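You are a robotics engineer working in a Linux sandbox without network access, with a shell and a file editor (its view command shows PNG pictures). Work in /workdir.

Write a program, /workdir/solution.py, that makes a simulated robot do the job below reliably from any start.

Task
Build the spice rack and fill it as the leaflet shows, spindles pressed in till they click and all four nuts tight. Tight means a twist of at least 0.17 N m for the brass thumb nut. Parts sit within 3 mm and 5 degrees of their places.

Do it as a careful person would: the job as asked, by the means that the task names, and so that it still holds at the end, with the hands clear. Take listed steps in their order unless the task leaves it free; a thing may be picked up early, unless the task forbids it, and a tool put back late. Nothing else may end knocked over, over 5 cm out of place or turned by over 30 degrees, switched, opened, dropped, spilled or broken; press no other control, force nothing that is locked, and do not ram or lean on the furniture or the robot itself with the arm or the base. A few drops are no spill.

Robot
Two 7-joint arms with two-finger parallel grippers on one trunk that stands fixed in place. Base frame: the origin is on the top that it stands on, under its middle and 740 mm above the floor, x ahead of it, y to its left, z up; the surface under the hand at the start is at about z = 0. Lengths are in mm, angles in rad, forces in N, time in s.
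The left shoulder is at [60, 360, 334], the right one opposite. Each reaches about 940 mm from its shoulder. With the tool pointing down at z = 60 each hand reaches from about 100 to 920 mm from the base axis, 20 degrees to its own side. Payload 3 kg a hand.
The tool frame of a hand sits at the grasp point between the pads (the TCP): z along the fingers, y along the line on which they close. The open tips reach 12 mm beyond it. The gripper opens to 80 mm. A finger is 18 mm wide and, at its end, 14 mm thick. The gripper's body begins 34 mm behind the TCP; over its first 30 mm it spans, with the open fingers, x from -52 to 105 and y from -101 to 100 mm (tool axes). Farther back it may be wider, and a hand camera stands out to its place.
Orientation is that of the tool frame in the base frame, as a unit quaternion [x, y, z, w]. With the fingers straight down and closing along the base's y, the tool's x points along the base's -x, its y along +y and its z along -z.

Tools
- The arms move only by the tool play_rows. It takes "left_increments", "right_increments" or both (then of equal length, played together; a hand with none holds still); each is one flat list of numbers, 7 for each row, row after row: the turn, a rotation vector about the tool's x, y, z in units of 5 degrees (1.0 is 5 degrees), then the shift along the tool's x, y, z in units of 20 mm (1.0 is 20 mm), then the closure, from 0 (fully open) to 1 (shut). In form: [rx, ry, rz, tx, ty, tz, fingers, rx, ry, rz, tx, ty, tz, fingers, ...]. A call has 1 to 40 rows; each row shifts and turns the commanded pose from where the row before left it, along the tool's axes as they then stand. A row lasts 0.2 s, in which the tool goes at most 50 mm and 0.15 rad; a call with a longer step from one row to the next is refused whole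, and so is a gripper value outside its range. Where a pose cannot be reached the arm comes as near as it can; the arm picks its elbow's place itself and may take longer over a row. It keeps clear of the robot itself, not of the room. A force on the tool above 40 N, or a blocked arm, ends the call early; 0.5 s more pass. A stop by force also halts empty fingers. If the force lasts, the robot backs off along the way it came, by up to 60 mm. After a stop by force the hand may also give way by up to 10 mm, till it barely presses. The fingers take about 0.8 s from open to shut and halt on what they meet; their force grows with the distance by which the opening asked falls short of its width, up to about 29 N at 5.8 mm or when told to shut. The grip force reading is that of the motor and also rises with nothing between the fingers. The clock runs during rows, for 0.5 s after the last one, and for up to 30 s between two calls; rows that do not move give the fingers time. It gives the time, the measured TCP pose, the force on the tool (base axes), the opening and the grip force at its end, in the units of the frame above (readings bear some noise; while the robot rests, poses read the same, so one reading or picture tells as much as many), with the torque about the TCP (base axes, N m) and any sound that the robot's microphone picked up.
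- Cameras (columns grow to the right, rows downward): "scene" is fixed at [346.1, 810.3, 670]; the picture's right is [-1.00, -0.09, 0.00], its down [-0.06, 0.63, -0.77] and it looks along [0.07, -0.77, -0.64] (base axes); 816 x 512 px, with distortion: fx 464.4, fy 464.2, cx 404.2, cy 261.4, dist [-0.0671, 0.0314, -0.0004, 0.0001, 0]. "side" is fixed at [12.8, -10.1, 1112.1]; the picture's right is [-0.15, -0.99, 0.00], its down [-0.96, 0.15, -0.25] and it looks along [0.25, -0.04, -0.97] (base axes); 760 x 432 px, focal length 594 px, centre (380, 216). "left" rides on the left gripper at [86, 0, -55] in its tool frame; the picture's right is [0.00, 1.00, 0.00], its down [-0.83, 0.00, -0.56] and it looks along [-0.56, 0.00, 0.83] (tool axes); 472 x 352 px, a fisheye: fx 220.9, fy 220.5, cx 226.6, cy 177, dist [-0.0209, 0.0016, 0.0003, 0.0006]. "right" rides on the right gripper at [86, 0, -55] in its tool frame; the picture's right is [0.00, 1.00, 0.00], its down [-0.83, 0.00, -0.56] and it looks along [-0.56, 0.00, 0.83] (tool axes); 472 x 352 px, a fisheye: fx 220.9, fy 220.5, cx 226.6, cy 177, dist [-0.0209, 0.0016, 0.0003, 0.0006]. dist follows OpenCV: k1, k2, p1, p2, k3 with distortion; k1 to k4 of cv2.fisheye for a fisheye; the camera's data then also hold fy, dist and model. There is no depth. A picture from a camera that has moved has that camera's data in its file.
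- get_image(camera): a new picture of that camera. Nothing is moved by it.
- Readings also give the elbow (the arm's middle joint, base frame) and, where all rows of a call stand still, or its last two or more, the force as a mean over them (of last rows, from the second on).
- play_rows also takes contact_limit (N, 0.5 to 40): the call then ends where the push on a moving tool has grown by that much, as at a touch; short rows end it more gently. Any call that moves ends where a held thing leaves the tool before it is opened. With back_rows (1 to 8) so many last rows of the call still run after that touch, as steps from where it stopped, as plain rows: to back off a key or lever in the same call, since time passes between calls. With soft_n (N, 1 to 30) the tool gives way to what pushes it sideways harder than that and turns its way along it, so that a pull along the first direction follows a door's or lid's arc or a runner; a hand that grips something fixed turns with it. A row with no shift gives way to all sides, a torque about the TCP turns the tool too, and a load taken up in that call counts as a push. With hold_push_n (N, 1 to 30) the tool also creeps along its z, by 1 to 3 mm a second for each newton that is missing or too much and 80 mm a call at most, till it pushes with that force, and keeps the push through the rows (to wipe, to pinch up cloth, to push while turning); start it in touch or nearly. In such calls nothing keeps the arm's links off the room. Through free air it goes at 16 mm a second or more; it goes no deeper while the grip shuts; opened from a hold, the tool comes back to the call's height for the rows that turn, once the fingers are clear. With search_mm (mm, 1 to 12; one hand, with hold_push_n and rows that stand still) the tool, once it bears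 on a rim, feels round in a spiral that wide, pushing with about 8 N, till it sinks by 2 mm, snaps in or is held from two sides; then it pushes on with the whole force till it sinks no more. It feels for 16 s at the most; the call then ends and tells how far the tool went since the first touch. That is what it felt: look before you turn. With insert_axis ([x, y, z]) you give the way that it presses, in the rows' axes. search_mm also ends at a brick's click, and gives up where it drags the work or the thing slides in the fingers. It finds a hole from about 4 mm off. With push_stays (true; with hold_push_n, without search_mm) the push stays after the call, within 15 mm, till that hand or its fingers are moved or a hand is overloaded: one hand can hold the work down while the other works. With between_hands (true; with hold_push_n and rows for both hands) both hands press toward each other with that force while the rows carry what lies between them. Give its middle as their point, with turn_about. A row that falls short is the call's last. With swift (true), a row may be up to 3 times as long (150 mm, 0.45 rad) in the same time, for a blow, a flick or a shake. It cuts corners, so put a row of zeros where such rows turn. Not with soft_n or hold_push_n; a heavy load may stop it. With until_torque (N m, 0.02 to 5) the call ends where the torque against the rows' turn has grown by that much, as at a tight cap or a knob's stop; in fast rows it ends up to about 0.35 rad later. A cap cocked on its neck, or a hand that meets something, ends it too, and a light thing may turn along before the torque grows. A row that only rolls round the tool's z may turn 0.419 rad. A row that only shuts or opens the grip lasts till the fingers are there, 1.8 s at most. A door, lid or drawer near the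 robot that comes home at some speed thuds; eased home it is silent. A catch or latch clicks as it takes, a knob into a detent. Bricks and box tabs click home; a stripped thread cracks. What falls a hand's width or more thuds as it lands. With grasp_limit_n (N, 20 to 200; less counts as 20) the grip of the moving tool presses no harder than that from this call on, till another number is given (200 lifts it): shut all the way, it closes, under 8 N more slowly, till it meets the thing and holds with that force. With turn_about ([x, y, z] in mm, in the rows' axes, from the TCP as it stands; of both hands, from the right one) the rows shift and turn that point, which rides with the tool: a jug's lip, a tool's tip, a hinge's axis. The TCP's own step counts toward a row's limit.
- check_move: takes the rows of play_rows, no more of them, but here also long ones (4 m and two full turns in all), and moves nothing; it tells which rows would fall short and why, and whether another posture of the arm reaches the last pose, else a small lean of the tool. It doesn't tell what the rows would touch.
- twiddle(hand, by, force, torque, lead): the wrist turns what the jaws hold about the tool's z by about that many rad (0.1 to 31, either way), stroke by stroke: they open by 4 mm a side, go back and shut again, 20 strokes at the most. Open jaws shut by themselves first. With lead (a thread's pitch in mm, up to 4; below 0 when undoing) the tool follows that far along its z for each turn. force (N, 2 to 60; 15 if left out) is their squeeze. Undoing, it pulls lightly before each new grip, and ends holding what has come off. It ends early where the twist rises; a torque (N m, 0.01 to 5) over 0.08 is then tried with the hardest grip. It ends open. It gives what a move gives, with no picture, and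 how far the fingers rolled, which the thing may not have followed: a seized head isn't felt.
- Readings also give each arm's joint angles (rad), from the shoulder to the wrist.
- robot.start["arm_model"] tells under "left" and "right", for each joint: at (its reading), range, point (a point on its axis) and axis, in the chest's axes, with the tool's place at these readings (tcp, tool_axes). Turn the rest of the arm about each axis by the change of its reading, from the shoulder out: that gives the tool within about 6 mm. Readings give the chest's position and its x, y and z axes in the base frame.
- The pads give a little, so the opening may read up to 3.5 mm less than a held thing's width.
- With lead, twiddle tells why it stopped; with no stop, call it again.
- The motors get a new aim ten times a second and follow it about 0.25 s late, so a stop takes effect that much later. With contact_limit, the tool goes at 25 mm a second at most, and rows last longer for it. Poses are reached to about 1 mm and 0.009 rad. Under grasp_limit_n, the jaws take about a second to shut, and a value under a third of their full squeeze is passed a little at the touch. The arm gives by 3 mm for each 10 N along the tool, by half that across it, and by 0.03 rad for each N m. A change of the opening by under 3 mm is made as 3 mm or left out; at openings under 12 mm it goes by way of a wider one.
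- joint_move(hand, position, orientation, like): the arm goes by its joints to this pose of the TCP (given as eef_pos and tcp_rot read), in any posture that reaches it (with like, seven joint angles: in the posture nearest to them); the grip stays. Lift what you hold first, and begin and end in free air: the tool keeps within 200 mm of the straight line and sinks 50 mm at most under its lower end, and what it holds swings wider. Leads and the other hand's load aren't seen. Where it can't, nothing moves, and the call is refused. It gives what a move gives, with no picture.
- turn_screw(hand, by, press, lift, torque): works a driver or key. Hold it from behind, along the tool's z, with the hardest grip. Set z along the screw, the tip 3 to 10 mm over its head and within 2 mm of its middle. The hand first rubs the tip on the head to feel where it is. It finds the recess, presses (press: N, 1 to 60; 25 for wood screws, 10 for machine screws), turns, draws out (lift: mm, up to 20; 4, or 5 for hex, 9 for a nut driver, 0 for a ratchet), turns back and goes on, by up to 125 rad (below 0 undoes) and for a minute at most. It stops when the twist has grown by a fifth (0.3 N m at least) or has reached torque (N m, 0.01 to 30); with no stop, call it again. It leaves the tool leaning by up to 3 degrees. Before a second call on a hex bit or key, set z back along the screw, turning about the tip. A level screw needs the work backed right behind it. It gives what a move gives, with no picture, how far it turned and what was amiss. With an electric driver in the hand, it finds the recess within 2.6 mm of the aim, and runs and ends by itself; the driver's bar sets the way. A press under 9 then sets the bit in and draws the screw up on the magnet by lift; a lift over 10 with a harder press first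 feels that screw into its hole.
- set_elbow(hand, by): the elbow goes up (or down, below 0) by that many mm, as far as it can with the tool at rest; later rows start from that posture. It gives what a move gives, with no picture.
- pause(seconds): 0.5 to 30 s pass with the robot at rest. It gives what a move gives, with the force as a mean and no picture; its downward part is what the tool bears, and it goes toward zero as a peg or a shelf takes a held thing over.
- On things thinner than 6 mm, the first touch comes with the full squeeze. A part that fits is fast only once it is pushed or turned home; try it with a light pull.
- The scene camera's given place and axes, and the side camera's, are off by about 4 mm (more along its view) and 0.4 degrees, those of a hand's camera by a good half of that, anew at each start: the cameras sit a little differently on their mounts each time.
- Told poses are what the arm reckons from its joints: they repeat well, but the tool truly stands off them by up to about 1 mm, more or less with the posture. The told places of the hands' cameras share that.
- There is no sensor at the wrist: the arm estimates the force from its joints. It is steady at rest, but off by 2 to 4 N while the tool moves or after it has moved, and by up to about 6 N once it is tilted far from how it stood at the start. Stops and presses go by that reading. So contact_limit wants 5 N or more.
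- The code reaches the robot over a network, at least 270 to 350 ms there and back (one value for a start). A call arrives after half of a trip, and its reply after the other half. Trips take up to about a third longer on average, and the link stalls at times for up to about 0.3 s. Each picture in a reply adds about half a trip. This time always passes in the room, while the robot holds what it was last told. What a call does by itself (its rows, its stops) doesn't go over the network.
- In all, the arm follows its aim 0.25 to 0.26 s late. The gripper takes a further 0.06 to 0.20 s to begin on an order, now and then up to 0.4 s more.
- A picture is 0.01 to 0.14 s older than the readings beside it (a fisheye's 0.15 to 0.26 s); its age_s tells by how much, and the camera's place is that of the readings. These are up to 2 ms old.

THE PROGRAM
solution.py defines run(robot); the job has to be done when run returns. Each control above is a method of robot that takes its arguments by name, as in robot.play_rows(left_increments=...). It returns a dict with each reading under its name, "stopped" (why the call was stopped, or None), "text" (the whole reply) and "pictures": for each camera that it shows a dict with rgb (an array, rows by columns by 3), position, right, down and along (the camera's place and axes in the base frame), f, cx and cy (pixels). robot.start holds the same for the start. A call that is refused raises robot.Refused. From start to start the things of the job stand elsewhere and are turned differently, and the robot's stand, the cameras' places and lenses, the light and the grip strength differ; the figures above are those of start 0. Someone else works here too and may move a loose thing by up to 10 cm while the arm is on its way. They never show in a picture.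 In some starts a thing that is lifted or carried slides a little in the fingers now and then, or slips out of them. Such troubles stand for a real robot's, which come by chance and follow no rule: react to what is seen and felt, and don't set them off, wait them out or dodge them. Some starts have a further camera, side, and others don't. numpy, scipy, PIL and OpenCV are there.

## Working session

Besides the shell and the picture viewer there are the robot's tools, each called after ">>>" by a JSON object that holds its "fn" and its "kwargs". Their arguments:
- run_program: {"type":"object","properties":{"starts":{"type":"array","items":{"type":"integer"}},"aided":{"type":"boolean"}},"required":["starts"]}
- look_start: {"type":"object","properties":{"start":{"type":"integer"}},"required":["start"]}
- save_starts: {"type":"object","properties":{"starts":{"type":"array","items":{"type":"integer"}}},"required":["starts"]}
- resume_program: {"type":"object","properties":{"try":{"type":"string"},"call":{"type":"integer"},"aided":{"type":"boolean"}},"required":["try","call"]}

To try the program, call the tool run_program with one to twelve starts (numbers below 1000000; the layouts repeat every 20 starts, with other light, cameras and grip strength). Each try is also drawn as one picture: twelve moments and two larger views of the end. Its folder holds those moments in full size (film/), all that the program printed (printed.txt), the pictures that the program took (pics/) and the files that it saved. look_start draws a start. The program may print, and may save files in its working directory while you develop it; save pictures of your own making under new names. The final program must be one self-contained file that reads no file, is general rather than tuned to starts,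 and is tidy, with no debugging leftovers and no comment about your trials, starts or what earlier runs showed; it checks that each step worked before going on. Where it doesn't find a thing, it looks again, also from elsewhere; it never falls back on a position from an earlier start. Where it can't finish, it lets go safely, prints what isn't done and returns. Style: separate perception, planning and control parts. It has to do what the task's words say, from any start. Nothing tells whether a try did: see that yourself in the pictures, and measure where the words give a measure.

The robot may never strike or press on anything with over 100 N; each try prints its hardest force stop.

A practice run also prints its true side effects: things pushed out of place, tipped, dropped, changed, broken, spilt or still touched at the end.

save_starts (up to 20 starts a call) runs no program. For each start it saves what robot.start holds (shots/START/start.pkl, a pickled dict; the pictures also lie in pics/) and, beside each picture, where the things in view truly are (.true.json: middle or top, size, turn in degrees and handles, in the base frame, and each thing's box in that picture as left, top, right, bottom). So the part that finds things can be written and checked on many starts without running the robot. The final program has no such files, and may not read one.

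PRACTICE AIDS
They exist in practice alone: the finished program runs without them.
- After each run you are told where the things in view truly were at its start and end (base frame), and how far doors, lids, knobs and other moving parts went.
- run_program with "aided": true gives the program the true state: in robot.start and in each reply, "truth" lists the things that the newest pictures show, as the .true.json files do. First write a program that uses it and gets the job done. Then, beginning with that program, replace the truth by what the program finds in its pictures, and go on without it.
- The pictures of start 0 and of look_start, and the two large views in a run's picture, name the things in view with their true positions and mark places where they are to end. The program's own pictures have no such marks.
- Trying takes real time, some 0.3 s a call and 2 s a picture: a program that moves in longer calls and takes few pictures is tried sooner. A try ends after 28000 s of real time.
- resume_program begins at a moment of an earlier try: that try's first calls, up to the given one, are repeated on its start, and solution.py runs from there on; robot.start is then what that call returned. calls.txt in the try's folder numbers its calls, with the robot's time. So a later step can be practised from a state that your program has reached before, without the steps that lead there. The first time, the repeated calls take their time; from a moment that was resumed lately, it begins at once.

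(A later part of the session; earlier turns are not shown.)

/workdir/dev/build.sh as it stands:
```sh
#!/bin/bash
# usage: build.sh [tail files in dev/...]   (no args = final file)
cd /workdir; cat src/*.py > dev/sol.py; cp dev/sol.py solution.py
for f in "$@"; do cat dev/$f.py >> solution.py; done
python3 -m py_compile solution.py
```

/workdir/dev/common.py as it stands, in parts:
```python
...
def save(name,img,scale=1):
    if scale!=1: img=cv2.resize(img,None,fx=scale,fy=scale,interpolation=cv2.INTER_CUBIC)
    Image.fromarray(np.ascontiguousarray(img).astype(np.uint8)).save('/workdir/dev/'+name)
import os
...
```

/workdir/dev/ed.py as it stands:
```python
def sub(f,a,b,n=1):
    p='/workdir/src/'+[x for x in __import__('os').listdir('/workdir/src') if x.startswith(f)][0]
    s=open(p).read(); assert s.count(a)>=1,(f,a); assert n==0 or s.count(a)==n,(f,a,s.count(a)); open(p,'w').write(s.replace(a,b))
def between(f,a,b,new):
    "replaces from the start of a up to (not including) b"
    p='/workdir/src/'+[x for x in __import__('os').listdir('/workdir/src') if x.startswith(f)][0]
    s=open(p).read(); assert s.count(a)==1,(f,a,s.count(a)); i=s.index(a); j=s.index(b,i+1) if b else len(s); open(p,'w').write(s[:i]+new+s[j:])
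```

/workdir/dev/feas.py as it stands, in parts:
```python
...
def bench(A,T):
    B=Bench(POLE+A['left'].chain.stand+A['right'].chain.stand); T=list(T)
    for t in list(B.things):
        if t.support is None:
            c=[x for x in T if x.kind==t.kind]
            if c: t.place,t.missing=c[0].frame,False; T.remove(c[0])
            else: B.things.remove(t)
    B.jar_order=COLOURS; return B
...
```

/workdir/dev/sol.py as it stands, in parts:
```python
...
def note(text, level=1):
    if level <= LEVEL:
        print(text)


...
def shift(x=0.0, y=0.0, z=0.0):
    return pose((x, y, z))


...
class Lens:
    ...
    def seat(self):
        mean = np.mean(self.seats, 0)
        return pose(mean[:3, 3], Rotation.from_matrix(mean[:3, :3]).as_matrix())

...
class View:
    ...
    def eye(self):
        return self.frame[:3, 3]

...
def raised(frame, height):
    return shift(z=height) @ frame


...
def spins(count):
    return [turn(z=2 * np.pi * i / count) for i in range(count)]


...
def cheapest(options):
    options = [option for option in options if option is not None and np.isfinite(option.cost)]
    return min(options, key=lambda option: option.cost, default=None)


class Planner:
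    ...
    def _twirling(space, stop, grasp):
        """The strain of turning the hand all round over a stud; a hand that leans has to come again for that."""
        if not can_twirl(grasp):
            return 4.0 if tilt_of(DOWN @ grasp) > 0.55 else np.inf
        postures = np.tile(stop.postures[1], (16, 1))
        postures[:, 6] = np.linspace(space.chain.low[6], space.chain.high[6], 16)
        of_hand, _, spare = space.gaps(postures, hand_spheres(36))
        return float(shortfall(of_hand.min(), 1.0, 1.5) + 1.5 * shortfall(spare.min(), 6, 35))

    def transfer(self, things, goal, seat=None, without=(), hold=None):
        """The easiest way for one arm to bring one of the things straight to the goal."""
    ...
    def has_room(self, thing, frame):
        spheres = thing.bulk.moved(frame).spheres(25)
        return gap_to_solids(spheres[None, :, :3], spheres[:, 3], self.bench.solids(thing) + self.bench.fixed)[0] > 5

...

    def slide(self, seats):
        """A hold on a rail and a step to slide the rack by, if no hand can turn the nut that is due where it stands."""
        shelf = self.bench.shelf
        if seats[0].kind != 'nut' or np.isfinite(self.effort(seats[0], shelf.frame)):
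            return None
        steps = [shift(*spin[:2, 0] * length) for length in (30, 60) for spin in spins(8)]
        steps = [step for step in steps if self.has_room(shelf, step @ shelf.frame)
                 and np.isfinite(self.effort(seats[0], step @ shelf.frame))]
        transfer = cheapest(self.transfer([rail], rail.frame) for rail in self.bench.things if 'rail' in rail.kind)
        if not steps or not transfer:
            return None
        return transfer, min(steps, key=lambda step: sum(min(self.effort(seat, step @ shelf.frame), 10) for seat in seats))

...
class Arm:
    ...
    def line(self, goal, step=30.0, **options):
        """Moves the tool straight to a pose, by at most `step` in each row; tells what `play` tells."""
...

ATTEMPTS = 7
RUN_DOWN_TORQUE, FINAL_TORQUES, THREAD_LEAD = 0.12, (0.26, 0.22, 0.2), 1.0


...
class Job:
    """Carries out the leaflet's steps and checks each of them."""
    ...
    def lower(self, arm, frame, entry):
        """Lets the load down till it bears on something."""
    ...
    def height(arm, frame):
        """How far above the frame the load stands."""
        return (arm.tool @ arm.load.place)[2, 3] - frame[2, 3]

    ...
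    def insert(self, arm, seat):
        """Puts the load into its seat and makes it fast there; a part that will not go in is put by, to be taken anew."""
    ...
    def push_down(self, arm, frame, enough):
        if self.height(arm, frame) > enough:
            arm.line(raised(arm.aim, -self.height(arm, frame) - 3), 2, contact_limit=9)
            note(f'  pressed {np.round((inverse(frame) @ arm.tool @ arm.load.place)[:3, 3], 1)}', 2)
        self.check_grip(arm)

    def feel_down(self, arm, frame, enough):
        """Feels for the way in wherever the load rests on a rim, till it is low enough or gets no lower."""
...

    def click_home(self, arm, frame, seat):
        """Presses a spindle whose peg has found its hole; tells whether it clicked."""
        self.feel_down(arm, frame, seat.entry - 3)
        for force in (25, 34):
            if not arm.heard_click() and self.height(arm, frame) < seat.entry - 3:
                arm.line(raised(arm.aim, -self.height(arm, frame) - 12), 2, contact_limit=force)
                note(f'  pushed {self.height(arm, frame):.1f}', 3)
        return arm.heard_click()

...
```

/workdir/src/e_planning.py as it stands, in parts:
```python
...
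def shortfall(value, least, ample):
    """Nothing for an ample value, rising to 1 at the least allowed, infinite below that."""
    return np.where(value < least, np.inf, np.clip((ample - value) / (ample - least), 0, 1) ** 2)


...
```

```bash
cd /workdir; cat src/a_geometry.py src/b_parts.py; cat dev/devlog.py dev/forceslide.py dev/ed.py
```

```text
"""Builds the spice rack of the leaflet and fills it.

The file has five parts: geometry and the shapes of the parts, perception, planning, control, and the
job itself. Lengths are in mm, angles in rad, poses are 4 x 4 matrices in the robot's base frame.
"""
import itertools
from contextlib import contextmanager, suppress

import cv2
import numpy as np
from scipy.sparse.csgraph import dijkstra
from scipy.spatial.transform import Rotation

LEVEL = 0


def note(text, level=1):
    if level <= LEVEL:
        print(text)


# ======================================================================================================
# Geometry
# ======================================================================================================

def pose(position=(0, 0, 0), rotation=None):
    result = np.eye(4)
    result[:3, 3] = position
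    if rotation is not None:
        result[:3, :3] = rotation
    return result


def shift(x=0.0, y=0.0, z=0.0):
    return pose((x, y, z))


def turn(x=0.0, y=0.0, z=0.0):
    return pose(rotation=Rotation.from_rotvec((x, y, z)).as_matrix())


def on_table(x, y, yaw=0.0, z=0.0):
    return shift(x, y, z) @ turn(z=yaw)


def inverse(frame):
    return pose(-frame[:3, :3].T @ frame[:3, 3], frame[:3, :3].T)


def carry(frame, points):
    """Points of a frame, given in its parent frame."""
    return np.asarray(points, float) @ frame[:3, :3].T + frame[:3, 3]


def yaw_of(frame):
    return np.arctan2(frame[1, 0], frame[0, 0])


def tilt_of(frame):
    return np.arccos(np.clip(frame[2, 2], -1, 1))


def rotation_vector(matrix):
    return Rotation.from_matrix(matrix).as_rotvec()


def apart(first, second):
    """Distance and angle between two poses."""
    step = inverse(first) @ second
    return np.linalg.norm(step[:3, 3]), np.linalg.norm(rotation_vector(step[:3, :3]))


def unit(vectors):
    return vectors / (np.linalg.norm(vectors, axis=-1, keepdims=True) + 1e-12)


class Solid:
    """A box, or a cylinder about its z, with the pose of its middle and its half sizes."""

    def __init__(self, frame, half, is_round=False, colour=None):
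        self.frame, self.half, self.is_round, self.colour = frame, np.asarray(half, float), is_round, colour

    def moved(self, frame):
        return Solid(frame @ self.frame, self.half, self.is_round, self.colour)

    def grown(self, margin):
        return Solid(self.frame, self.half + margin, self.is_round, self.colour)

    @property
    def extent(self):
        """Half sizes along the axes of the parent frame."""
        return np.abs(self.frame[:3, :3]) @ self.half

    def local(self, points):
        return (points - self.frame[:3, 3]) @ self.frame[:3, :3]

    def distance(self, points):
        """Signed distance of points from the surface."""
        p = np.abs(self.local(points))
        if self.is_round:
            a, b = np.hypot(p[..., 0], p[..., 1]) - self.half[0], p[..., 2] - self.half[2]
            return np.hypot(np.maximum(a, 0), np.maximum(b, 0)) + np.minimum(np.maximum(a, b), 0)
        p -= self.half
        deepest = np.maximum(np.maximum(p[..., 0], p[..., 1]), p[..., 2])
        np.maximum(p, 0, out=p)
        return np.sqrt(np.einsum('...i,...i', p, p)) + np.minimum(deepest, 0)

    def hit(self, eye, rays):
        """How far each ray from the eye goes till it meets the solid; infinite if it misses."""
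        o, d = self.local(eye), rays @ self.frame[:3, :3]
        d = np.where(np.abs(d) < 1e-9, 1e-9, d)
        low, high = (-self.half - o) / d, (self.half - o) / d
        enter, leave = np.minimum(low, high).max(-1), np.maximum(low, high).min(-1)
        if self.is_round:
            a, b = (d[..., :2] ** 2).sum(-1), d[..., :2] @ o[:2]
            square = b * b - a * (o[:2] @ o[:2] - self.half[0] ** 2)
            root = np.sqrt(np.maximum(square, 0))
            enter = np.where(square > 0, np.maximum(enter, (-b - root) / a), np.inf)
            leave = np.minimum(leave, (-b + root) / a)
        return np.where((enter < leave) & (enter > 0), enter, np.inf)

    def spheres(self, largest=12.0):
        """Spheres (x, y, z, radius) that fill the solid."""
        radius = self.half[0] if self.is_round else min(self.half.min(), largest)
        reach = np.maximum(self.half - radius, 0)
        grid = [np.linspace(-r, r, int(np.ceil(r / max(radius, 7.0) * 1.2)) + 1) for r in reach]
        centres = carry(self.frame, np.stack(np.meshgrid(*grid), -1).reshape(-1, 3))
        return np.column_stack([centres, np.full(len(centres), radius + 1.5)])


def box(x, y, z, colour=None):
    """A box from three ranges; a single number stands for a size about zero."""
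    spans = np.array([(-s / 2, s / 2) if np.isscalar(s) else s for s in (x, y, z)], float)
    return Solid(pose(spans.mean(1)), (spans[:, 1] - spans[:, 0]) / 2, False, colour)


def cylinder(radius, z, colour=None, x=0.0, y=0.0):
    return Solid(shift(x, y, (z[0] + z[1]) / 2), (radius, radius, (z[1] - z[0]) / 2), True, colour)


# ======================================================================================================
# The parts: each frame has its origin under the part's middle, x along the part and z up
# ======================================================================================================

COLOURS = ('red', 'yellow', 'green', 'black')
SHELF_TOP = 18.0
STUD_X, STUD_Y, STUD_TOP = 127.0, 38.0, 89.0
NUT_HEIGHT = 14.0
SPINDLE_X = (-56.0, 0.0, 56.0)
POCKET_X = (-84.0, -28.0, 28.0, 84.0)
SHEET = shift(z=6) @ turn(x=np.radians(60))
DIAGRAM_DISCS = carry(SHEET, [(u, 44, 0) for u in (44.6, 81.8, 119.0, 156.2)])


def jar_shape(colour):
    return [cylinder(22, (76, 92), colour), cylinder(22, (0, 76))]


SHAPES = {
    'shelf': [box(276, 96, (0, SHELF_TOP), 'warm')]
    + [cylinder(2.6, (SHELF_TOP, STUD_TOP), None, x, y) for x in (-STUD_X, STUD_X) for y in (-STUD_Y, STUD_Y)],
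    'holder': [box(150, (-21, 69), (0, 16), 'warm'), box(120, 27, (16, 38))],
    'leaflet': [box((9, 193), (12, 77), (0, 0.2), 'warm').moved(SHEET)],
    'back board': [box(226, 9, (0, 60), 'warm')],
    'spindle': [cylinder(6.5, (10, 60), 'warm'), cylinder(3.4, (0, 10), 'warm'), cylinder(2.6, (60, 68), 'warm')],
    'end board': [box(96, 22, (0, 50), 'warm')],
    'grooved rail': [box(276, 20, (0, 10), 'warm')],
    'bored rail': [box(276, 20, (0, 10), 'warm')],
    'nut': [cylinder(10.5, (0, NUT_HEIGHT), 'warm'), cylinder(7, (NUT_HEIGHT, 17), 'warm')],
    **{f'{colour} jar': jar_shape(colour) for colour in COLOURS},
}
EASEL = [box(424, (-3, 299), (-30, 1)).moved(SHEET), box(424, (60, 215), (0, 100))]
JARS, BOARDS = [f'{colour} jar' for colour in COLOURS], ['back board', 'end board']
STRIPES = {jar: [cylinder(22.2, (z, z + 4), colour) for z in (23.5, 51.5)] for jar, colour in zip(JARS, COLOURS)}


def toppled(kind, **angles):
    """The pose of a part that is turned over, with its middle above the origin and its lowest point at z = 0."""
    solids = [solid.moved(turn(**angles)) for solid in SHAPES[kind]]
    corners = np.array([solid.frame[:3, 3] + side * solid.extent for solid in solids for side in (1, -1)])
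    low, high = corners.min(0), corners.max(0)
    return shift(*-(low + high)[:2] / 2, -low[2]) @ turn(**angles)


UPRIGHT, ON_END, FLAT, UPSIDE_DOWN = range(4)
STANCES = {kind: [np.eye(4)] for kind in SHAPES}
for jar in JARS:
    STANCES[jar].append(toppled(jar, y=np.pi / 2))
for lying in ('spindle', 'nut'):
    STANCES[lying] += [toppled(lying, y=np.pi / 2), toppled(lying, y=-np.pi / 2)]
STANCES['nut'].append(toppled('nut', x=np.pi))
NUT_ON_ITS_RIM = toppled('nut', y=np.pi / 2 + 0.35)
for board in BOARDS:
    STANCES[board] += [toppled(board, y=np.pi / 2), toppled(board, x=np.pi / 2)]


def is_upright(frame):
    return tilt_of(frame) < 0.5


class Thing:
    """A part, the holder or the leaflet, and its place: on the table, or in the frame of what supports it.

    A thing counts as `fallen` as long as it may be in another stance than the believed one.
    """

    def __init__(self, kind, place=None, support=None):
        self.kind, self.place, self.support = kind, place, support
        self.missing, self.fallen, self.fitted, self.seat = place is None, False, False, None

    @property
    def frame(self):
        return self.place if self.support is None else self.support.frame @ self.place

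    @property
    def root(self):
        return self.support or self

    @property
    def shape(self):
        return SHAPES[self.kind]

    @property
    def bulk(self):
        return max(self.shape, key=lambda solid: solid.half.prod())

    @property
    def stance(self):
        """Which of its kind's stances the thing is in."""
        return int(np.argmax([stance[2, :3] @ self.frame[2, :3] for stance in STANCES[self.kind]]))

    @property
    def bearing(self):
        """The pose that its stance gives it on its footing."""
        return STANCES[self.kind][self.stance]

    @property
    def footing(self):
        """The upright frame on the table to which its stance refers."""
        frame = self.frame @ inverse(self.bearing)
        return on_table(*frame[:2, 3], yaw_of(frame))

    def solids(self):
        return [solid.moved(self.frame) for solid in (EASEL if self.kind == 'leaflet' else self.shape)]


def hand_solids(opening):
    """The parts of the hand that its own camera sees, in the tool frame."""
    solids = [box(40, 202, (-70, -34))]
    for side in (-1, 1):
        for inner, outer, z, width in ((-1.5, 14, (-14, 12), 19), (6, 21, (-26, -12), 21), (3, 27, (-36, -22), 22)):
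            solids.append(box(width, sorted((side * (opening / 2 + inner), side * (opening / 2 + outer))), z))
    return solids


class _Log:
    def __init__(s, robot):
        import time, pickle, glob
        s._r = robot; s.start = robot.start; s.Refused = robot.Refused; s.items = []; s.t0 = time.time(); s.n = 0; s.old = []; s.lines = []
        replay = globals().get('REPLAY')
        if replay:
            s.start, items = pickle.load(open(glob.glob(f'/workdir/runs/{replay[0]}/log.pkl')[0], 'rb')); s.old = items[:replay[1]]
        s.quiet = bool(s.old); s.out = open('notes.txt', 'w'); s.keep = open('log.stream', 'wb'); pickle.dump(s.start, s.keep)
    def __getattr__(s, name):
        import pickle
        def f(**k):
            s.n += 1
            try: r = getattr(s._r, name)(**k)
            except s._r.Refused as e:
                pickle.dump((name, k, str(e)), s.keep); note(f'REFUSED {name} {str(e)[:150]}', 3); raise
            pickle.dump((name, k, r if name == 'get_image' else {a: b for a, b in r.items() if a != 'pictures'}), s.keep); s.keep.flush()
            s.time = r.get('time') or s.time
            if name == 'get_image': s.truth = r.get('truth') or []
            extra = [l for l in r['text'].split('\n') if l and not l.startswith(('time', 'left_', 'right_', 'chest', 'left joints', 'right joints', 'taken', 'truth', 'stops so far'))]
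            if r.get('stopped') and r['stopped'] not in ' '.join(extra): extra.append('stopped: ' + r['stopped'])
            extra = [e for e in extra if 'by as much as was asked' not in e]
            if extra: note(f'    {name}: ' + ' | '.join(extra).replace('the twist at the wrist rose to the torque asked for','torque').replace('the commanded pose now lies on the row\'s line, as far along as the tool got','')[:400], 3)
            return r
        return f


_run = run
def run(robot):
    import time, pickle
    global note
    log = _Log(robot); log.time = 0
    def note(text, level=1):
        log.out.write(f'[{log.n} {log.time or 0:.0f}s] {text}\n'); log.out.flush()
        if level <= LEVEL: print(f'[{log.n}] {text}'[:110])
    states = open('states.stream', 'wb'); follow = Bench.follow_up; stock = Bench.take_stock
    def keep(self, tag, views, target=None):
        pickle.dump((log.n, tag, len(views), self.things.index(target) if target else None, [(t.kind, t.place, t.support and t.support.kind, t.missing, t.fitted, t.fallen) for t in self.things],
                     [(v.lens.error, [(s.frame, s.half, s.is_round, s.colour) for s in v.load]) for v in views]), states); states.flush()
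    def follow_up(self, views, target, point=None): keep(self, 'follow', views, target); r = follow(self, views, target, point); target and check(target, target.frame, np.eye(4)); return r
    def take_stock(self, views, w): stock(self, views, w); keep(self, 'stock', views)
    Bench.follow_up, Bench.take_stock = follow_up, take_stock
    NAMES = {'rack shelf board': 'shelf', 'gallery spindle': 'spindle', 'brass thumb nut': 'nut', 'paprika jar': 'red jar', 'turmeric jar': 'yellow jar', 'oregano jar': 'green jar', 'pepper jar': 'black jar'}
    def check(*a):
        try: check1(*a)
        except Exception as e: note(f'check failed {e!r}', 3)
    def check1(thing, frame, axes):
        kind = thing.kind
        if kind == 'holder': kind, frame = 'back board', frame @ shift(z=16)
        T = [t for t in log.truth if NAMES.get(t['name'], t['name']) == kind]
        if T:
            mid = (frame @ shift(z=T[0]['size'][2] / 2))[:3, 3]; t = min(T, key=lambda t: np.linalg.norm(mid - t['centre']))
            d = (t['yaw'] + 90 * (kind == 'end board') - np.degrees(yaw_of(frame)) + 90) % 180 - 90
            if np.linalg.norm(mid - t['centre']) < 60: note(f'  TRUE {"held " if axes[2, 2] < 0.9 else ""}{kind} {np.round((t["centre"] - mid) @ axes[:3, :3], 1)} tilt {t["tilt"]}' + ('' if SHAPES[kind][0].is_round else f' yaw {d:.1f}'), 3)
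    measure = Job.measure_load
    def measure_load(self, arm, views):
        check(arm.load, arm.tool @ arm.load.place, on_table(0, 0, np.arctan2(-arm.tool[0, 1], arm.tool[1, 1])) @ DOWN)
        pickle.dump((log.n, 'load', len(views), arm.load.kind, arm.load.place), states)
        return measure(self, arm, views)
    Job.measure_load = measure_load
    try: _run(log)
    except Exception:
        import traceback; print(traceback.format_exc()[-700:]); note(traceback.format_exc(), 3)
    print('calls %d sim %.0f real %.0f cpu %.0f' % (log.n, log.time or 0, time.time() - log.t0, time.process_time()))


_slide, _effort, _forced = Planner.slide, Planner.effort, set()
def _forced_slide(self, seats):
    n = sum(s.kind == 'nut' for s in seats)
    if seats[0].kind == 'nut' and n in (4, 1) and n not in _forced:
        _forced.add(n)
        Planner.effort = lambda s, seat, frame: np.inf if frame is s.bench.shelf.frame else _effort(s, seat, frame)
    try: return _slide(self, seats)
    finally: Planner.effort = _effort
Planner.slide = _forced_slide
def sub(f,a,b,n=1):
    p='/workdir/src/'+[x for x in __import__('os').listdir('/workdir/src') if x.startswith(f)][0]
    s=open(p).read(); assert s.count(a)>=1,(f,a); assert n==0 or s.count(a)==n,(f,a,s.count(a)); open(p,'w').write(s.replace(a,b))
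def between(f,a,b,new):
    "replaces from the start of a up to (not including) b"
    p='/workdir/src/'+[x for x in __import__('os').listdir('/workdir/src') if x.startswith(f)][0]
    s=open(p).read(); assert s.count(a)==1,(f,a,s.count(a)); i=s.index(a); j=s.index(b,i+1) if b else len(s); open(p,'w').write(s[:i]+new+s[j:])
```

```bash
cd /workdir; grep -n "def shortfall" -A6 src/e_planning.py; grep -n "def ramp" -A4 src/*.py
python3 - <<'E'
import sys; sys.path.insert(0,'/workdir/dev')
from ed import *
sub('h_', '''    def click_home(self, arm, frame, seat):
        """Presses a spindle whose peg has found its hole; tells whether it clicked."""
        self.feel_down(arm, frame, seat.entry - 3)
''', '''    def peck_round(self, arm, frame, entry):
        """Sets a peg that rests on the rim of its hole down again and again, all round that spot, till it drops in."""
        for step in [shift(*PECK_RADIUS * spin[:2, 0]) for spin in spins(6)] + [np.eye(4)]:
            self.push_down(arm, frame, entry - 3)
            if self.height(arm, frame) < entry - 3:
                return
            arm.line(raised(arm.aim, 8))
            self.lower(arm, step @ frame, entry)

    def click_home(self, arm, frame, seat):
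        """Finds the hole with a spindle's peg and presses it in; tells whether it clicked."""
        self.peck_round(arm, frame, seat.entry)
        self.feel_down(arm, frame, seat.entry - 3)
''')
sub('h_', '''ATTEMPTS = 7
''', '''ATTEMPTS = 7
PECK_RADIUS = 2.3
''')
between('f_', '    def slide(self, seats):', '        transfer = cheapest(self.transfer([rail]', '''    def slide(self, seats):
        """A hold on a rail and a step to slide the rack by, if the nut that is due is hard to turn where it stands."""
        shelf = self.bench.shelf
        effort = self.effort(seats[0], shelf.frame) if seats[0].kind == 'nut' else 0
        if effort < 4:
            return None
        steps = [shift(*spin[:2, 0] * length) for length in (30, 60) for spin in spins(8)]
        steps = [step for step in steps if self.has_room(shelf, step @ shelf.frame)
                 and self.effort(seats[0], step @ shelf.frame) < effort - 2]
''')
sub('f_', '1.5 * shortfall(spare.min(), 6, 35)', '2.5 * shortfall(spare.min(), 6, 40)')
E
cat > dev/rim.py <<'E'


_bring = Job.bring
def _off_bring(self, arm, goal, seat=None):
    stop, frame = _bring(self, arm, goal, seat)
    if seat and seat.kind == 'spindle':
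        a = np.random.default_rng(int(arm.readings['time'] * 100)).uniform(0, 6.28)
        note(f'  OFFSET {np.round(2.3 * np.cos(a), 1)} {np.round(2.3 * np.sin(a), 1)}', 3)
        frame = shift(2.3 * np.cos(a), 2.3 * np.sin(a)) @ frame
    return stop, frame
Job.bring = _off_bring
_undone = Job.undone
Job.undone = lambda self: [s for s in _undone(self) if s.kind in ('back board', 'spindle')]
E
dev/build.sh devlog rim; sed -n 1,60p src/e_planning.py | grep -n "shortfall" -A5 | head -30
```

```text
31:def shortfall(value, least, ample):
32-    """Nothing for an ample value, rising to 1 at the least allowed, infinite below that."""
33-    return np.where(value < least, np.inf, np.clip((ample - value) / (ample - least), 0, 1) ** 2)
34-
35-
36-def joint_strain(chain, postures):
37-    """How near postures are to the joints' limits or to one that failed, and how far from a plain elbow-up one.
src/c0_cameras.py:53:def ramp(values, low, high):
src/c0_cameras.py-54-    return np.clip((values - low) / (high - low), 0, 1)
src/c0_cameras.py-55-
src/c0_cameras.py-56-
src/c0_cameras.py-57-def sample(image, pixels):
31:def shortfall(value, least, ample):
32-    """Nothing for an ample value, rising to 1 at the least allowed, infinite below that."""
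33-    return np.where(value < least, np.inf, np.clip((ample - value) / (ample - least), 0, 1) ** 2)
34-
35-
36-def joint_strain(chain, postures):
--
41:    strain = (shortfall(chain.slack(postures).min(-1), 0.06, 0.3) + shortfall(postures[..., 3], 0.62, 1.0)
42-              + 0.3 * np.abs(postures[..., [2, 4]]).sum(-1) + 4 * ramp(np.abs(postures[..., 4]), 1.3, 2.0))
43-    for failed in chain.failed:
44-        strain = strain + 1.5 * np.exp(-(posture_distance(postures, failed) / 0.45) ** 2)
45-    return np.where(np.isnan(strain), np.inf, strain)
46-
```

>>> {"fn": "run_program", "kwargs": {"starts": [5,8,11,14,17,18]}}

```text
start 5: the program ran to its end; ended at 437 s after 223 calls; force stops 0; side effects: none; picture: runs/037_start5/film.png
truly, at the start (base frame, mm): rack shelf board middle [304.0, -175.0, 45.0], turned 91.0 degrees; end board middle [219.0, 65.0, 25.0], turned -4.0 degrees; end board middle [211.0, -658.0, 25.0], turned 65.0 degrees; bored rail middle [169.0, 200.0, 5.0], turned 2.0 degrees; grooved rail middle [463.0, 222.0, 5.0], turned -10.0 degrees; back board middle [365.0, -500.0, 46.0], turned 16.0 degrees; paprika jar middle [435.0, -293.0, 46.0], turned 48.0 degrees; turmeric jar middle [454.0, 82.0, 46.0], turned -27.0 degrees; oregano jar middle [196.0, -395.0, 46.0], turned -108.0 degrees; pepper jar middle [483.0, -92.0, 46.0], turned 116.0 degrees; gallery spindle middle [304.0, -467.0, 40.0], turned -74.0 degrees; gallery spindle middle [352.0, -454.0, 40.0], turned -74.0 degrees; gallery spindle middle [400.0, -440.0, 40.0], turned -74.0 degrees; brass thumb nut middle [326.0, 96.0, 9.0], turned 74.0 degrees; brass thumb nut middle [368.0, 42.0, 9.0], turned 121.0 degrees; brass thumb nut middle [64.0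, 112.0, 9.0], turned 78.0 degrees
truly, at the end (base frame, mm): rack shelf board middle [341.0, -137.0, 45.0], turned 92.0 degrees; end board middle [219.0, 65.0, 25.0], turned -4.0 degrees; end board middle [211.0, -658.0, 25.0], turned 65.0 degrees; bored rail middle [169.0, 200.0, 5.0], turned 2.0 degrees; grooved rail middle [463.0, 222.0, 5.0], turned -10.0 degrees; back board middle [303.0, -139.0, 42.0], turned 92.0 degrees; paprika jar middle [435.0, -293.0, 46.0], turned 48.0 degrees; turmeric jar middle [454.0, 82.0, 46.0], turned -27.0 degrees; oregano jar middle [196.0, -395.0, 46.0], turned -108.0 degrees; pepper jar middle [483.0, -92.0, 46.0], turned 116.0 degrees; gallery spindle middle [377.0, -80.0, 42.0], turned 137.0 degrees; gallery spindle middle [379.0, -136.0, 42.0], turned -43.0 degrees; gallery spindle middle [380.0, -192.0, 42.0], turned -57.0 degrees; brass thumb nut middle [326.0, 96.0, 9.0], turned 74.0 degrees; brass thumb nut middle [368.0, 42.0, 9.0], turned 121.0 degrees; brass thumb nut middle [64.0, 112.0, 9.0], turned 78.0 degrees
The rack is built and filled.
calls 223 sim 437 real 297 cpu 57

start 8: the program ran to its end; ended at 376 s after 193 calls; force stops 0; side effects: none; picture: runs/037_start8/film.png
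truly, at the start (base frame, mm): rack shelf board middle [307.0, -143.0, 45.0], turned -97.0 degrees; end board middle [177.0, -103.0, 25.0], turned 133.0 degrees; end board middle [247.0, -399.0, 25.0], turned 165.0 degrees; bored rail middle [268.0, 168.0, 5.0], turned 2.0 degrees; grooved rail middle [310.0, 317.0, 5.0], turned 172.0 degrees; back board middle [428.0, -478.0, 46.0], turned 12.0 degrees; paprika jar middle [102.0, -617.0, 46.0], turned 56.0 degrees; turmeric jar middle [437.0, -91.0, 46.0], turned 157.0 degrees; oregano jar middle [185.0, -528.0, 46.0], turned 84.0 degrees; pepper jar middle [348.0, -350.0, 46.0], turned 70.0 degrees; gallery spindle middle [369.0, -441.0, 40.0], turned -78.0 degrees; gallery spindle middle [418.0, -431.0, 40.0], turned -78.0 degrees; gallery spindle middle [467.0, -420.0, 40.0], turned -78.0 degrees; brass thumb nut middle [315.0, 58.0, 9.0], turned 28.0 degrees; brass thumb nut middle [359.0, 104.0, 9.0], turned 11.0 degrees; brass thumb nut middle [259.0, 89.0, 9.0], turned 72.0 degrees
truly, at the end (base frame, mm): rack shelf board middle [339.0, -121.0, 45.0], turned -82.0 degrees; end board middle [177.0, -103.0, 25.0], turned 133.0 degrees; end board middle [247.0, -399.0, 25.0], turned 165.0 degrees; bored rail middle [268.0, 168.0, 5.0], turned 2.0 degrees; grooved rail middle [310.0, 317.0, 5.0], turned 172.0 degrees; back board middle [377.0, -115.0, 42.0], turned 98.0 degrees; paprika jar middle [102.0, -617.0, 46.0], turned 56.0 degrees; turmeric jar middle [437.0, -91.0, 46.0], turned 157.0 degrees; oregano jar middle [185.0, -528.0, 46.0], turned 84.0 degrees; pepper jar middle [348.0, -350.0, 46.0], turned 70.0 degrees; gallery spindle middle [310.0, -182.0, 42.0], turned -36.0 degrees; gallery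 spindle middle [301.0, -126.0, 42.0], turned -5.0 degrees; gallery spindle middle [293.0, -71.0, 42.0], turned 53.0 degrees; brass thumb nut middle [315.0, 58.0, 9.0], turned 28.0 degrees; brass thumb nut middle [359.0, 104.0, 9.0], turned 11.0 degrees; brass thumb nut middle [259.0, 89.0, 9.0], turned 72.0 degrees
The rack is built and filled.
calls 193 sim 376 real 259 cpu 48

start 11: the program ran to its end; ended at 438 s after 209 calls; force stops 0; side effects: none; picture: runs/037_start11/film.png
truly, at the start (base frame, mm): rack shelf board middle [187.0, 107.0, 45.0], turned -6.0 degrees; end board middle [226.0, 303.0, 25.0], turned 103.0 degrees; end board middle [374.0, -78.0, 25.0], turned 112.0 degrees; bored rail middle [475.0, 397.0, 5.0], turned 3.0 degrees; grooved rail middle [345.0, 503.0, 5.0], turned -23.0 degrees; back board middle [358.0, -224.0, 46.0], turned -12.0 degrees; paprika jar middle [221.0, -19.0, 46.0], turned 47.0 degrees; turmeric jar middle [327.0, 298.0, 46.0], turned -154.0 degrees; oregano jar middle [193.0, -337.0, 46.0], turned -147.0 degrees; pepper jar middle [197.0, -218.0, 46.0], turned -155.0 degrees; gallery spindle middle [319.0, -167.0, 40.0], turned -102.0 degrees; gallery spindle middle [368.0, -177.0, 40.0], turned -102.0 degrees; gallery spindle middle [417.0, -187.0, 40.0], turned -102.0 degrees; brass thumb nut middle [194.0, 364.0, 9.0], turned -47.0 degrees; brass thumb nut middle [522.0, 456.0, 9.0], turned -61.0 degrees; brass thumb nut middle [281.0, 377.0, 9.0], turned 173.0 degrees
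truly, at the end (base frame, mm): rack shelf board middle [282.0, 83.0, 45.0], turned -66.0 degrees; end board middle [226.0, 303.0, 25.0], turned 103.0 degrees; end board middle [374.0, -78.0, 25.0], turned 112.0 degrees; bored rail middle [475.0, 397.0, 5.0], turned 3.0 degrees; grooved rail middle [345.0, 503.0, 5.0], turned -23.0 degrees; back board middle [317.0, 98.0, 42.0], turned 114.0 degrees; paprika jar middle [221.0, -19.0, 46.0], turned 47.0 degrees; turmeric jar middle [327.0, 298.0, 46.0], turned -154.0 degrees; oregano jar middle [193.0, -337.0, 46.0], turned -147.0 degrees; pepper jar middle [197.0, -218.0, 46.0], turned -155.0 degrees; gallery spindle middle [270.0, 16.0, 42.0], turned -95.0 degrees; gallery spindle middle [247.0, 67.0, 42.0], turned -52.0 degrees; gallery spindle middle [224.0, 118.0, 42.0], turned -21.0 degrees; brass thumb nut middle [194.0, 364.0, 9.0], turned -47.0 degrees; brass thumb nut middle [522.0, 456.0, 9.0], turned -61.0 degrees; brass thumb nut middle [281.0, 377.0, 9.0], turned 173.0 degrees
The rack is built and filled.
calls 209 sim 438 real 277 cpu 47

start 14: the program ran to its end; ended at 380 s after 179 calls; force stops 0; side effects: none; picture: runs/037_start14/film.png
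truly, at the start (base frame, mm): rack shelf board middle [287.0, 133.0, 45.0], turned -88.0 degrees; end board middle [224.0, 382.0, 25.0], turned 151.0 degrees; end board middle [95.0, -144.0, 25.0], turned -111.0 degrees; bored rail middle [461.0, 464.0, 5.0], turned 8.0 degrees; grooved rail middle [201.0, 575.0, 5.0], turned -173.0 degrees; back board middle [415.0, -176.0, 46.0], turned -6.0 degrees; paprika jar middle [320.0, -268.0, 46.0], turned -124.0 degrees; turmeric jar middle [381.0, 93.0, 46.0], turned -168.0 degrees; oregano jar middle [184.0, -276.0, 46.0], turned 50.0 degrees; pepper jar middle [121.0, 112.0, 46.0], turned -1.0 degrees; gallery spindle middle [370.0, -123.0, 40.0], turned -96.0 degrees; gallery spindle middle [419.0, -128.0, 40.0], turned -96.0 degrees; gallery spindle middle [469.0, -133.0, 40.0], turned -96.0 degrees; brass thumb nut middle [326.0, 397.0, 9.0], turned 79.0 degrees; brass thumb nut middle [174.0, 70.0, 9.0], turned -130.0 degrees; brass thumb nut middle [430.0, 260.0, 9.0], turned 16.0 degrees
truly, at the end (base frame, mm): rack shelf board middle [281.0, 72.0, 45.0], turned -89.0 degrees; end board middle [224.0, 382.0, 25.0], turned 151.0 degrees; end board middle [95.0, -144.0, 25.0], turned -111.0 degrees; bored rail middle [461.0, 464.0, 5.0], turned 8.0 degrees; grooved rail middle [201.0, 575.0, 5.0], turned -173.0 degrees; back board middle [319.0, 73.0, 42.0], turned -89.0 degrees; paprika jar middle [320.0, -268.0, 46.0], turned -124.0 degrees; turmeric jar middle [381.0, 93.0, 46.0], turned -168.0 degrees; oregano jar middle [184.0, -276.0, 46.0], turned 50.0 degrees; pepper jar middle [121.0, 112.0, 46.0], turned -1.0 degrees; gallery spindle middle [245.0, 15.0, 42.0], turned -103.0 degrees; gallery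 spindle middle [243.0, 71.0, 42.0], turned -62.0 degrees; gallery spindle middle [242.0, 127.0, 42.0], turned -61.0 degrees; brass thumb nut middle [326.0, 397.0, 9.0], turned 79.0 degrees; brass thumb nut middle [174.0, 70.0, 9.0], turned -130.0 degrees; brass thumb nut middle [430.0, 260.0, 9.0], turned 16.0 degrees
The rack is built and filled.
calls 179 sim 380 real 254 cpu 49

start 17: the program ran to its end; ended at 700 s after 347 calls; force stops 0; side effects: none; picture: runs/037_start17/film.png
truly, at the start (base frame, mm): rack shelf board middle [364.0, -205.0, 45.0], turned 19.0 degrees; end board middle [190.0, 137.0, 25.0], turned 162.0 degrees; end board middle [344.0, -344.0, 25.0], turned -79.0 degrees; bored rail middle [421.0, 97.0, 5.0], turned -176.0 degrees; grooved rail middle [415.0, 237.0, 5.0], turned -3.0 degrees; back board middle [354.0, -504.0, 46.0], turned 5.0 degrees; paprika jar middle [99.0, -182.0, 46.0], turned 18.0 degrees; turmeric jar middle [282.0, -37.0, 46.0], turned 14.0 degrees; oregano jar middle [352.0, -619.0, 46.0], turned 164.0 degrees; pepper jar middle [448.0, -374.0, 46.0], turned 28.0 degrees; gallery spindle middle [300.0, -460.0, 40.0], turned -85.0 degrees; gallery spindle middle [350.0, -456.0, 40.0], turned -85.0 degrees; gallery spindle middle [400.0, -452.0, 40.0], turned -85.0 degrees; brass thumb nut middle [157.0, -13.0, 9.0], turned 47.0 degrees; brass thumb nut middle [395.0, 331.0, 9.0], turned 135.0 degrees; brass thumb nut middle [449.0, -3.0, 9.0], turned -101.0 degrees
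truly, at the end (base frame, mm): rack shelf board middle [296.0, -88.0, 45.0], turned 98.0 degrees; end board middle [190.0, 137.0, 25.0], turned 162.0 degrees; end board middle [344.0, -344.0, 25.0], turned -79.0 degrees; bored rail middle [421.0, 97.0, 5.0], turned -176.0 degrees; grooved rail middle [415.0, 237.0, 5.0], turned -3.0 degrees; back board middle [258.0, -94.0, 42.0], turned 98.0 degrees; paprika jar middle [99.0, -182.0, 46.0], turned 18.0 degrees; turmeric jar middle [319.0, 162.0, 46.0], turned 14.0 degrees; oregano jar middle [352.0, -619.0, 46.0], turned 164.0 degrees; pepper jar middle [448.0, -374.0, 46.0], turned 28.0 degrees; gallery spindle middle [326.0, -27.0, 42.0], turned 15.0 degrees; gallery spindle middle [333.0, -83.0, 42.0], turned 8.0 degrees; gallery spindle middle [341.0, -138.0, 42.0], turned -52.0 degrees; brass thumb nut middle [157.0, -13.0, 9.0], turned 47.0 degrees; brass thumb nut middle [395.0, 331.0, 9.0], turned 135.0 degrees; brass thumb nut middle [449.0, -3.0, 9.0], turned -101.0 degrees
The rack is built and filled.
calls 347 sim 700 real 417 cpu 63

start 18: the program ran to its end; ended at 426 s after 197 calls; force stops 0; side effects: none; picture: runs/037_start18/film.png
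truly, at the start (base frame, mm): rack shelf board middle [243.0, 167.0, 45.0], turned 93.0 degrees; end board middle [353.0, 388.0, 25.0], turned 142.0 degrees; end board middle [123.0, -214.0, 25.0], turned -71.0 degrees; bored rail middle [228.0, 563.0, 5.0], turned -3.0 degrees; grooved rail middle [367.0, 494.0, 5.0], turned 0.0 degrees; back board middle [297.0, -168.0, 46.0], turned -37.0 degrees; paprika jar middle [249.0, -309.0, 46.0], turned -113.0 degrees; turmeric jar middle [359.0, 240.0, 46.0], turned 12.0 degrees; oregano jar middle [349.0, 2.0, 46.0], turned 106.0 degrees; pepper jar middle [81.0, -89.0, 46.0], turned 65.0 degrees; gallery spindle middle [286.0, -100.0, 40.0], turned -127.0 degrees; gallery spindle middle [326.0, -130.0, 40.0], turned -127.0 degrees; gallery spindle middle [366.0, -159.0, 40.0], turned -127.0 degrees; brass thumb nut middle [232.0, 629.0, 9.0], turned 95.0 degrees; brass thumb nut middle [106.0, 81.0, 9.0], turned 142.0 degrees; brass thumb nut middle [352.0, 83.0, 9.0], turned -83.0 degrees
truly, at the end (base frame, mm): rack shelf board middle [458.0, -339.0, 45.0], turned 168.0 degrees; end board middle [353.0, 388.0, 25.0], turned 142.0 degrees; end board middle [123.0, -214.0, 25.0], turned -71.0 degrees; bored rail middle [228.0, 563.0, 5.0], turned -3.0 degrees; grooved rail middle [367.0, 494.0, 5.0], turned 0.0 degrees; back board middle [450.0, -376.0, 42.0], turned 168.0 degrees; paprika jar middle [249.0, -309.0, 46.0], turned -113.0 degrees; turmeric jar middle [359.0, 240.0, 46.0], turned 12.0 degrees; oregano jar middle [349.0, 2.0, 46.0], turned 106.0 degrees; pepper jar middle [81.0, -89.0, 46.0], turned 65.0 degrees; gallery spindle middle [411.0, -290.0, 42.0], turned -115.0 degrees; gallery spindle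 middle [466.0, -302.0, 42.0], turned -133.0 degrees; gallery spindle middle [521.0, -314.0, 42.0], turned -148.0 degrees; brass thumb nut middle [232.0, 629.0, 9.0], turned 95.0 degrees; brass thumb nut middle [106.0, 81.0, 9.0], turned 142.0 degrees; brass thumb nut middle [352.0, 83.0, 9.0], turned -83.0 degrees
The rack is built and filled.
calls 197 sim 425 real 273 cpu 46
```

```bash
cd /workdir; grep -h "hardship" runs/037_*/notes.txt; echo; for b in 034 035 036; do for r in runs/${b}_*; do echo -n "$(basename $r) $(grep -h hardship $r/notes.txt | cut -d']' -f2) $(grep -c '\] shelf by' $r/notes.txt); "; done; echo; done; grep -h -E "OFFSET|down|pressed|felt|pushed|SETBACK" runs/037_start5/notes.txt | cut -c1-100
```

```text
[55 104s] hardship inf
[52 98s] hardship inf
[48 90s] hardship inf
[51 97s] hardship inf
[47 84s] hardship 8.3
[46 81s] hardship 7.5

034_start122  hardship inf 1; 034_start123  hardship inf 1; 034_start124  hardship 0.0 0; 034_start125  hardship 0.7 0; 034_start126  hardship 0.0 0; 034_start127  hardship inf 1; 034_start128  hardship 6.8 1; 034_start129  hardship inf 1; 034_start130  hardship inf 1; 034_start131  hardship inf 1; 034_start132  hardship 0.0 0; 034_start133  hardship 0.0 0; 
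035_start134  hardship inf 1; 035_start135  hardship 0.0 0; 035_start136  hardship inf 1; 035_start137  hardship inf 1; 035_start138  hardship inf 1; 035_start139  hardship 0.0 0; 035_start140  hardship inf 1; 035_start141  hardship inf 1; 035_start142  hardship inf 1; 035_start145  hardship 0.7 0; 
036_start143  hardship inf 1; 036_start144  hardship 0.0 0; 036_start146  hardship 0.0 0; 036_start147  hardship inf 1; 036_start148  hardship 6.8 1; 036_start149  hardship inf 1; 036_start150  hardship inf 1; 036_start151  hardship inf 1; 036_start152  hardship 0.0 0; 036_start153  hardship 0.0 0; 036_start154  hardship inf 1; 036_start155  hardship 0.0 0; 
[64 145s]   down [0.6 0.  0. ]
[89 201s]   down [ 0.4 -0.1 -0.2]
[108 234s]   OFFSET 0.9 2.1
[111 243s]   down [0.4 0.1 9.8]
[112 244s]   pressed [0.5 0.1 9.7]
[116 249s]   down [ 0.5 -0.1  9.6]
[117 250s]   pressed [ 2.7 -0.3  9.5]
[121 255s]   down [ 0.1 -0.3  9.3]
[122 257s]   pressed [1.3 1.6 9.3]
[126 262s]   down [-0.2  0.5  9.6]
[127 263s]   pressed [-1.2  2.5  9.5]
[131 268s]   down [-0.5  0.   9.2]
[132 269s]   pressed [-2.6  0.3  9.2]
[136 275s]   down [0.6 0.2 0.7]
[137 277s]   pushed -1.0
[155 310s]   OFFSET -1.4 1.8
[158 319s]   down [0.5 0.2 9.9]
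[159 320s]   pressed [0.5 0.2 9.9]
[163 326s]   down [-0.2 -0.3  1.2]
[164 328s]   pushed 0.0
[189 382s]   OFFSET 2.2 -0.7
[192 391s]   down [0.2 0.  9.3]
[193 392s]   pressed [ 0.3 -0.   9.3]
[197 397s]   down [-0.9  0.   9.3]
[198 399s]   pressed [1.  1.6 9.3]
[202 404s]   down [ 0.5 -0.2  9.3]
[203 405s]   pressed [-0.2  2.1  9.3]
[207 410s]   down [0.6 0.3 9.3]
[208 411s]   pressed [-1.6  0.8  9.3]
[212 417s]   down [-0.5 -0.7  0.7]
[213 419s]   pushed -0.4
```

```bash
cd /workdir; for r in runs/037_*; do echo "$(basename $r): $(grep -h -E "OFFSET|  down|felt|pushed|SETBACK" $r/notes.txt | sed -E 's/^\[[0-9]+ [0-9]+s\] +//; s/down \[.* ([-0-9.]+) *\]/d\1/; s/OFFSET/\nO/' | tr '\n' ' ' | sed 's/ O /\n   O /g' | cut -c1-200)"; done
```

```text
037_start11: d0. d3.3 
   O 2.3 0.2 d1.4 pushed -0.2 
   O 1.8 1.5 d8.4 pushed -0.3 
   O 2.3 -0.1 d8.8 d9. d8.7 d-0.9 
037_start14: d0. d0.2 
   O 1.2 -1.9 d1.5 pushed 0.0 
   O -0.2 -2.3 d1.1 pushed -4.1 
   O -0.6 2.2 d8.7 pushed -0.0 
037_start17: d-0.1 d0.2 d1.2 
   O -2.0 -1.1 d10. d1.6 pushed 0.2 
   O 2.3 0.3 d8.4 pushed 0.1 
   O -0.4 2.3 d9.9 d9.9 d9.7 d9.5 d9.7 d9.1 d9.1 d9.1 felt [-2.3  3.2  2.7] pushed -11.3 pushed -11.7 SETBACK the spindle did not go in SETBACK the way down is not as planned 
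   O -0.9 2.1 d-3.5 pushed -12.4 pushed -12.4 SETBACK the spindle did not go in 
   O 2.2 -0.6 d-3.5 pushed -12.7 pushed -11.7 d-4. SETBACK the spindle did not go in SETBACK the way down is not as planned 
   O 1.8 1.4 d10. d10. d10. d10.1 d1.6 pushed -6.3 
037_start18: d0. d0.5 
   O -2.2 0.6 d9.7 d1.3 pushed 0.0 
   O -2.0 1.1 d1.9 pushed 0.5 
   O -1.5 1.7 d9.7 d1.2 pushed -0.2 
037_start5: d0. d-0.2 
   O 0.9 2.1 d9.8 d9.6 d9.3 d9.6 d9.2 d0.7 pushed -1.0 
   O -1.4 1.8 d9.9 d1.2 pushed 0.0 
   O 2.2 -0.7 d9.3 d9.3 d9.3 d9.3 d0.7 pushed -0.4 
037_start8: d0.2 d0.1 
   O 2.1 -1.0 d1.4 pushed 0.1 
   O -1.6 1.7 d9.8 d9.7 d9.5 d9.2 d9.2 d9.3 d-0.6 
   O -0.1 -2.3 d1.2 pushed -0.0 
```

```bash
cd /workdir; grep -n "OFFSET -0.4" runs/037_start17/notes.txt; awk '/OFFSET -0.4/{f=1} f' runs/037_start17/notes.txt | cut -c1-150 | head -90; grep -B8 "OFFSET -0.4" runs/037_start17/notes.txt | cut -c1-150; cat dev/u15.py | head -30
```

```text
107:[204 436s]   OFFSET -0.4 2.3
[204 436s]   OFFSET -0.4 2.3
[207 444s]   down [ 0.6 -0.4  9.9]
[208 446s]   pressed [ 0.4 -0.3  9.9]
[212 450s]   down [-0.3  0.4  9.9]
[213 452s]   pressed [-1.8 -1.6  9.8]
[217 457s]   down [ 0.1 -0.   9.7]
[218 458s]   pressed [ 1.  -2.1  9.7]
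[222 463s]   down [-0.2  0.1  9.5]
[223 465s]   pressed [ 2.  -0.1  9.5]
[227 470s]   down [-0.4  0.2  9.7]
[228 471s]   pressed [1.1 2.  9.7]
[232 476s]   down [ 0.4 -0.4  9.1]
[233 478s]   pressed [-0.7  1.8  9. ]
[237 483s]   down [-0.6  0.2  9.1]
[238 484s]   pressed [-3.   0.4  9.1]
[242 490s]   down [0.5 0.2 9.1]
[243 491s]   pressed [0.3 0.2 9.1]
[244 508s]     play_rows: the left tool went since the first touch: [-1.3, -3.5, -6.5]
[244 508s]   felt [-2.3  3.2  2.7]
[245 511s]   pushed -11.3
[246 512s]   pushed -11.7
[247 514s] SETBACK the spindle did not go in
[253 528s]   load z 0.5 pitch 0.1 0.00>0.06 n142
[253 528s]   spot shelf 0 0.97 0.92 [296. -88.]
[253 528s]   spot shelf 0 0.92 0.92 [296. -88.]
[253 528s]   spot shelf 0 0.88 0.41 [295. -80.]
[253 528s]   spot shelf 0 0.81 0.91 [296. -88.]
[253 528s] SETBACK the way down is not as planned
[259 539s]   load z -0.9 pitch -24.5 0.00>0.14 n99
[259 539s]   spot shelf 0 0.97 0.94 [296. -88.]
[259 539s]   spot shelf 0 0.91 0.91 [296. -88.]
[259 539s]   spot shelf 0 0.88 0.39 [294. -74.]
[259 539s]   spot shelf 0 0.97 0.93 [296. -88.]
[259 539s]   OFFSET -0.9 2.1
[262 548s]   down [ 0.2 -0.6 -3.5]
[263 550s]   pushed -12.4
[264 551s]   pushed -12.4
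[265 553s] SETBACK the spindle did not go in
[271 562s]   load z -0.9 pitch -2.9 0.00>0.00 n19
[271 562s]   spot shelf 0 0.92 0.77 [296. -87.]
[271 562s]   spot shelf 0 0.81 0.78 [296. -88.]
[271 562s]   spot shelf 0 0.80 0.36 [292. -66.]
[271 562s]   spot shelf 0 0.87 0.77 [296. -87.]
[271 562s]   OFFSET 2.2 -0.6
[274 572s]   down [-0.6  0.2 -3.5]
[275 573s]   pushed -12.7
[276 574s]   pushed -11.7
[282 585s]   load z -1.3 pitch -0.2 0.00>0.00 n47
[285 594s]   down [ 0.5  0.1 -4. ]
[287 597s] SETBACK the spindle did not go in
[287 597s] spindle by right cost 0.1 stance 0 tilt 0.0>0.0 x 0
[297 613s]   spot spindle 1 0.95 0.98 [ 399. -129.]
[297 613s]   spot spindle 1 0.57 0.48 [ 411. -133.]
[297 613s]   spot spindle 2 0.94 0.90 [ 465. -148.]
[297 613s]   spot spindle 2 0.57 0.74 [ 468. -148.]
[297 613s]   areas [(1, -15, 1057), (1, -15, 647), (2, -15, 1046), (2, -15, 1010)]
[297 613s] SETBACK the way down is not as planned
[297 613s] spindle by right cost 5.5 stance 1 tilt 0.1>1.5 x 8
[301 621s]   spot spindle 1 0.95 0.96 [ 399. -129.]
[301 621s]   spot spindle 1 0.95 0.96 [ 399. -129.]
[306 633s]   grip 12.6 miss [-0.   0.2 -1.5]
[313 645s]   load z 1.2 pitch 0.1 0.11>0.55 n11
[313 645s]   spot shelf 0 0.70 0.91 [297. -90.]
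[313 645s]   spot shelf 0 0.69 0.46 [ 299. -109.]
[313 645s]   spot shelf 0 0.65 0.90 [297. -90.]
[313 645s]   spot shelf 0 0.67 0.91 [297. -90.]
[313 645s]   OFFSET 1.8 1.4
[316 654s]   down [ 0.1 -0.1 10. ]
[317 655s]   pressed [ 0.3 -0.  10. ]
[321 660s]   down [-0.2  0.8 10. ]
[322 662s]   pressed [ 2.  -0.1 10. ]
[326 667s]   down [-0.9 -1.2 10. ]
[327 668s]   pressed [ 1.   0.1 10. ]
[331 673s]   down [ 0.5  0.6 10.1]
[332 674s]   pressed [ 0.5  2.9 10.1]
[336 680s]   down [-0.8 -0.1  1.6]
[337 682s]     play_rows: heard: snap
[337 682s]   pushed -6.3
[193 413s]   spot holder 0 0.42 0.79 [ 354. -504.]
[193 413s]   spot holder 0 0.56 0.79 [ 354. -504.]
[196 422s]   grip 12.9 miss [-0.3  0.1 -0.5]
[204 436s]   load z 1.6 pitch -3.7 0.68>0.92 n53
[204 436s]   spot shelf 0 0.87 0.64 [ 303. -102.]
[204 436s]   spot shelf 0 0.82 0.64 [ 303. -102.]
[204 436s]   spot shelf 0 0.81 0.36 [301. -85.]
[204 436s]   spot shelf 0 0.71 0.69 [ 302. -102.]
[204 436s]   OFFSET -0.4 2.3
from common import *
import sol,sys
from sol import *
run=sys.argv[1]; V,A,st=views(run); L=[r for r in stream(f'/workdir/runs/{run}/states.stream') if r[1]=='load']
ims=[];lab=[]
for c in map(int,sys.argv[2:]):
    r=[r for r in L if r[0]==c][0]
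    for v in [v for v in V if v.call<=c][-r[2]:]:
        im=wire(v,[s.moved(v.tool@r[4]) for s in SHAPES[r[3]]],3)
        ims.append(crop(v,(v.tool@shift(z=20))[:3,3],130,im,3)); lab.append(v.call)
sheet('o.png',ims,4,1,lab)
```

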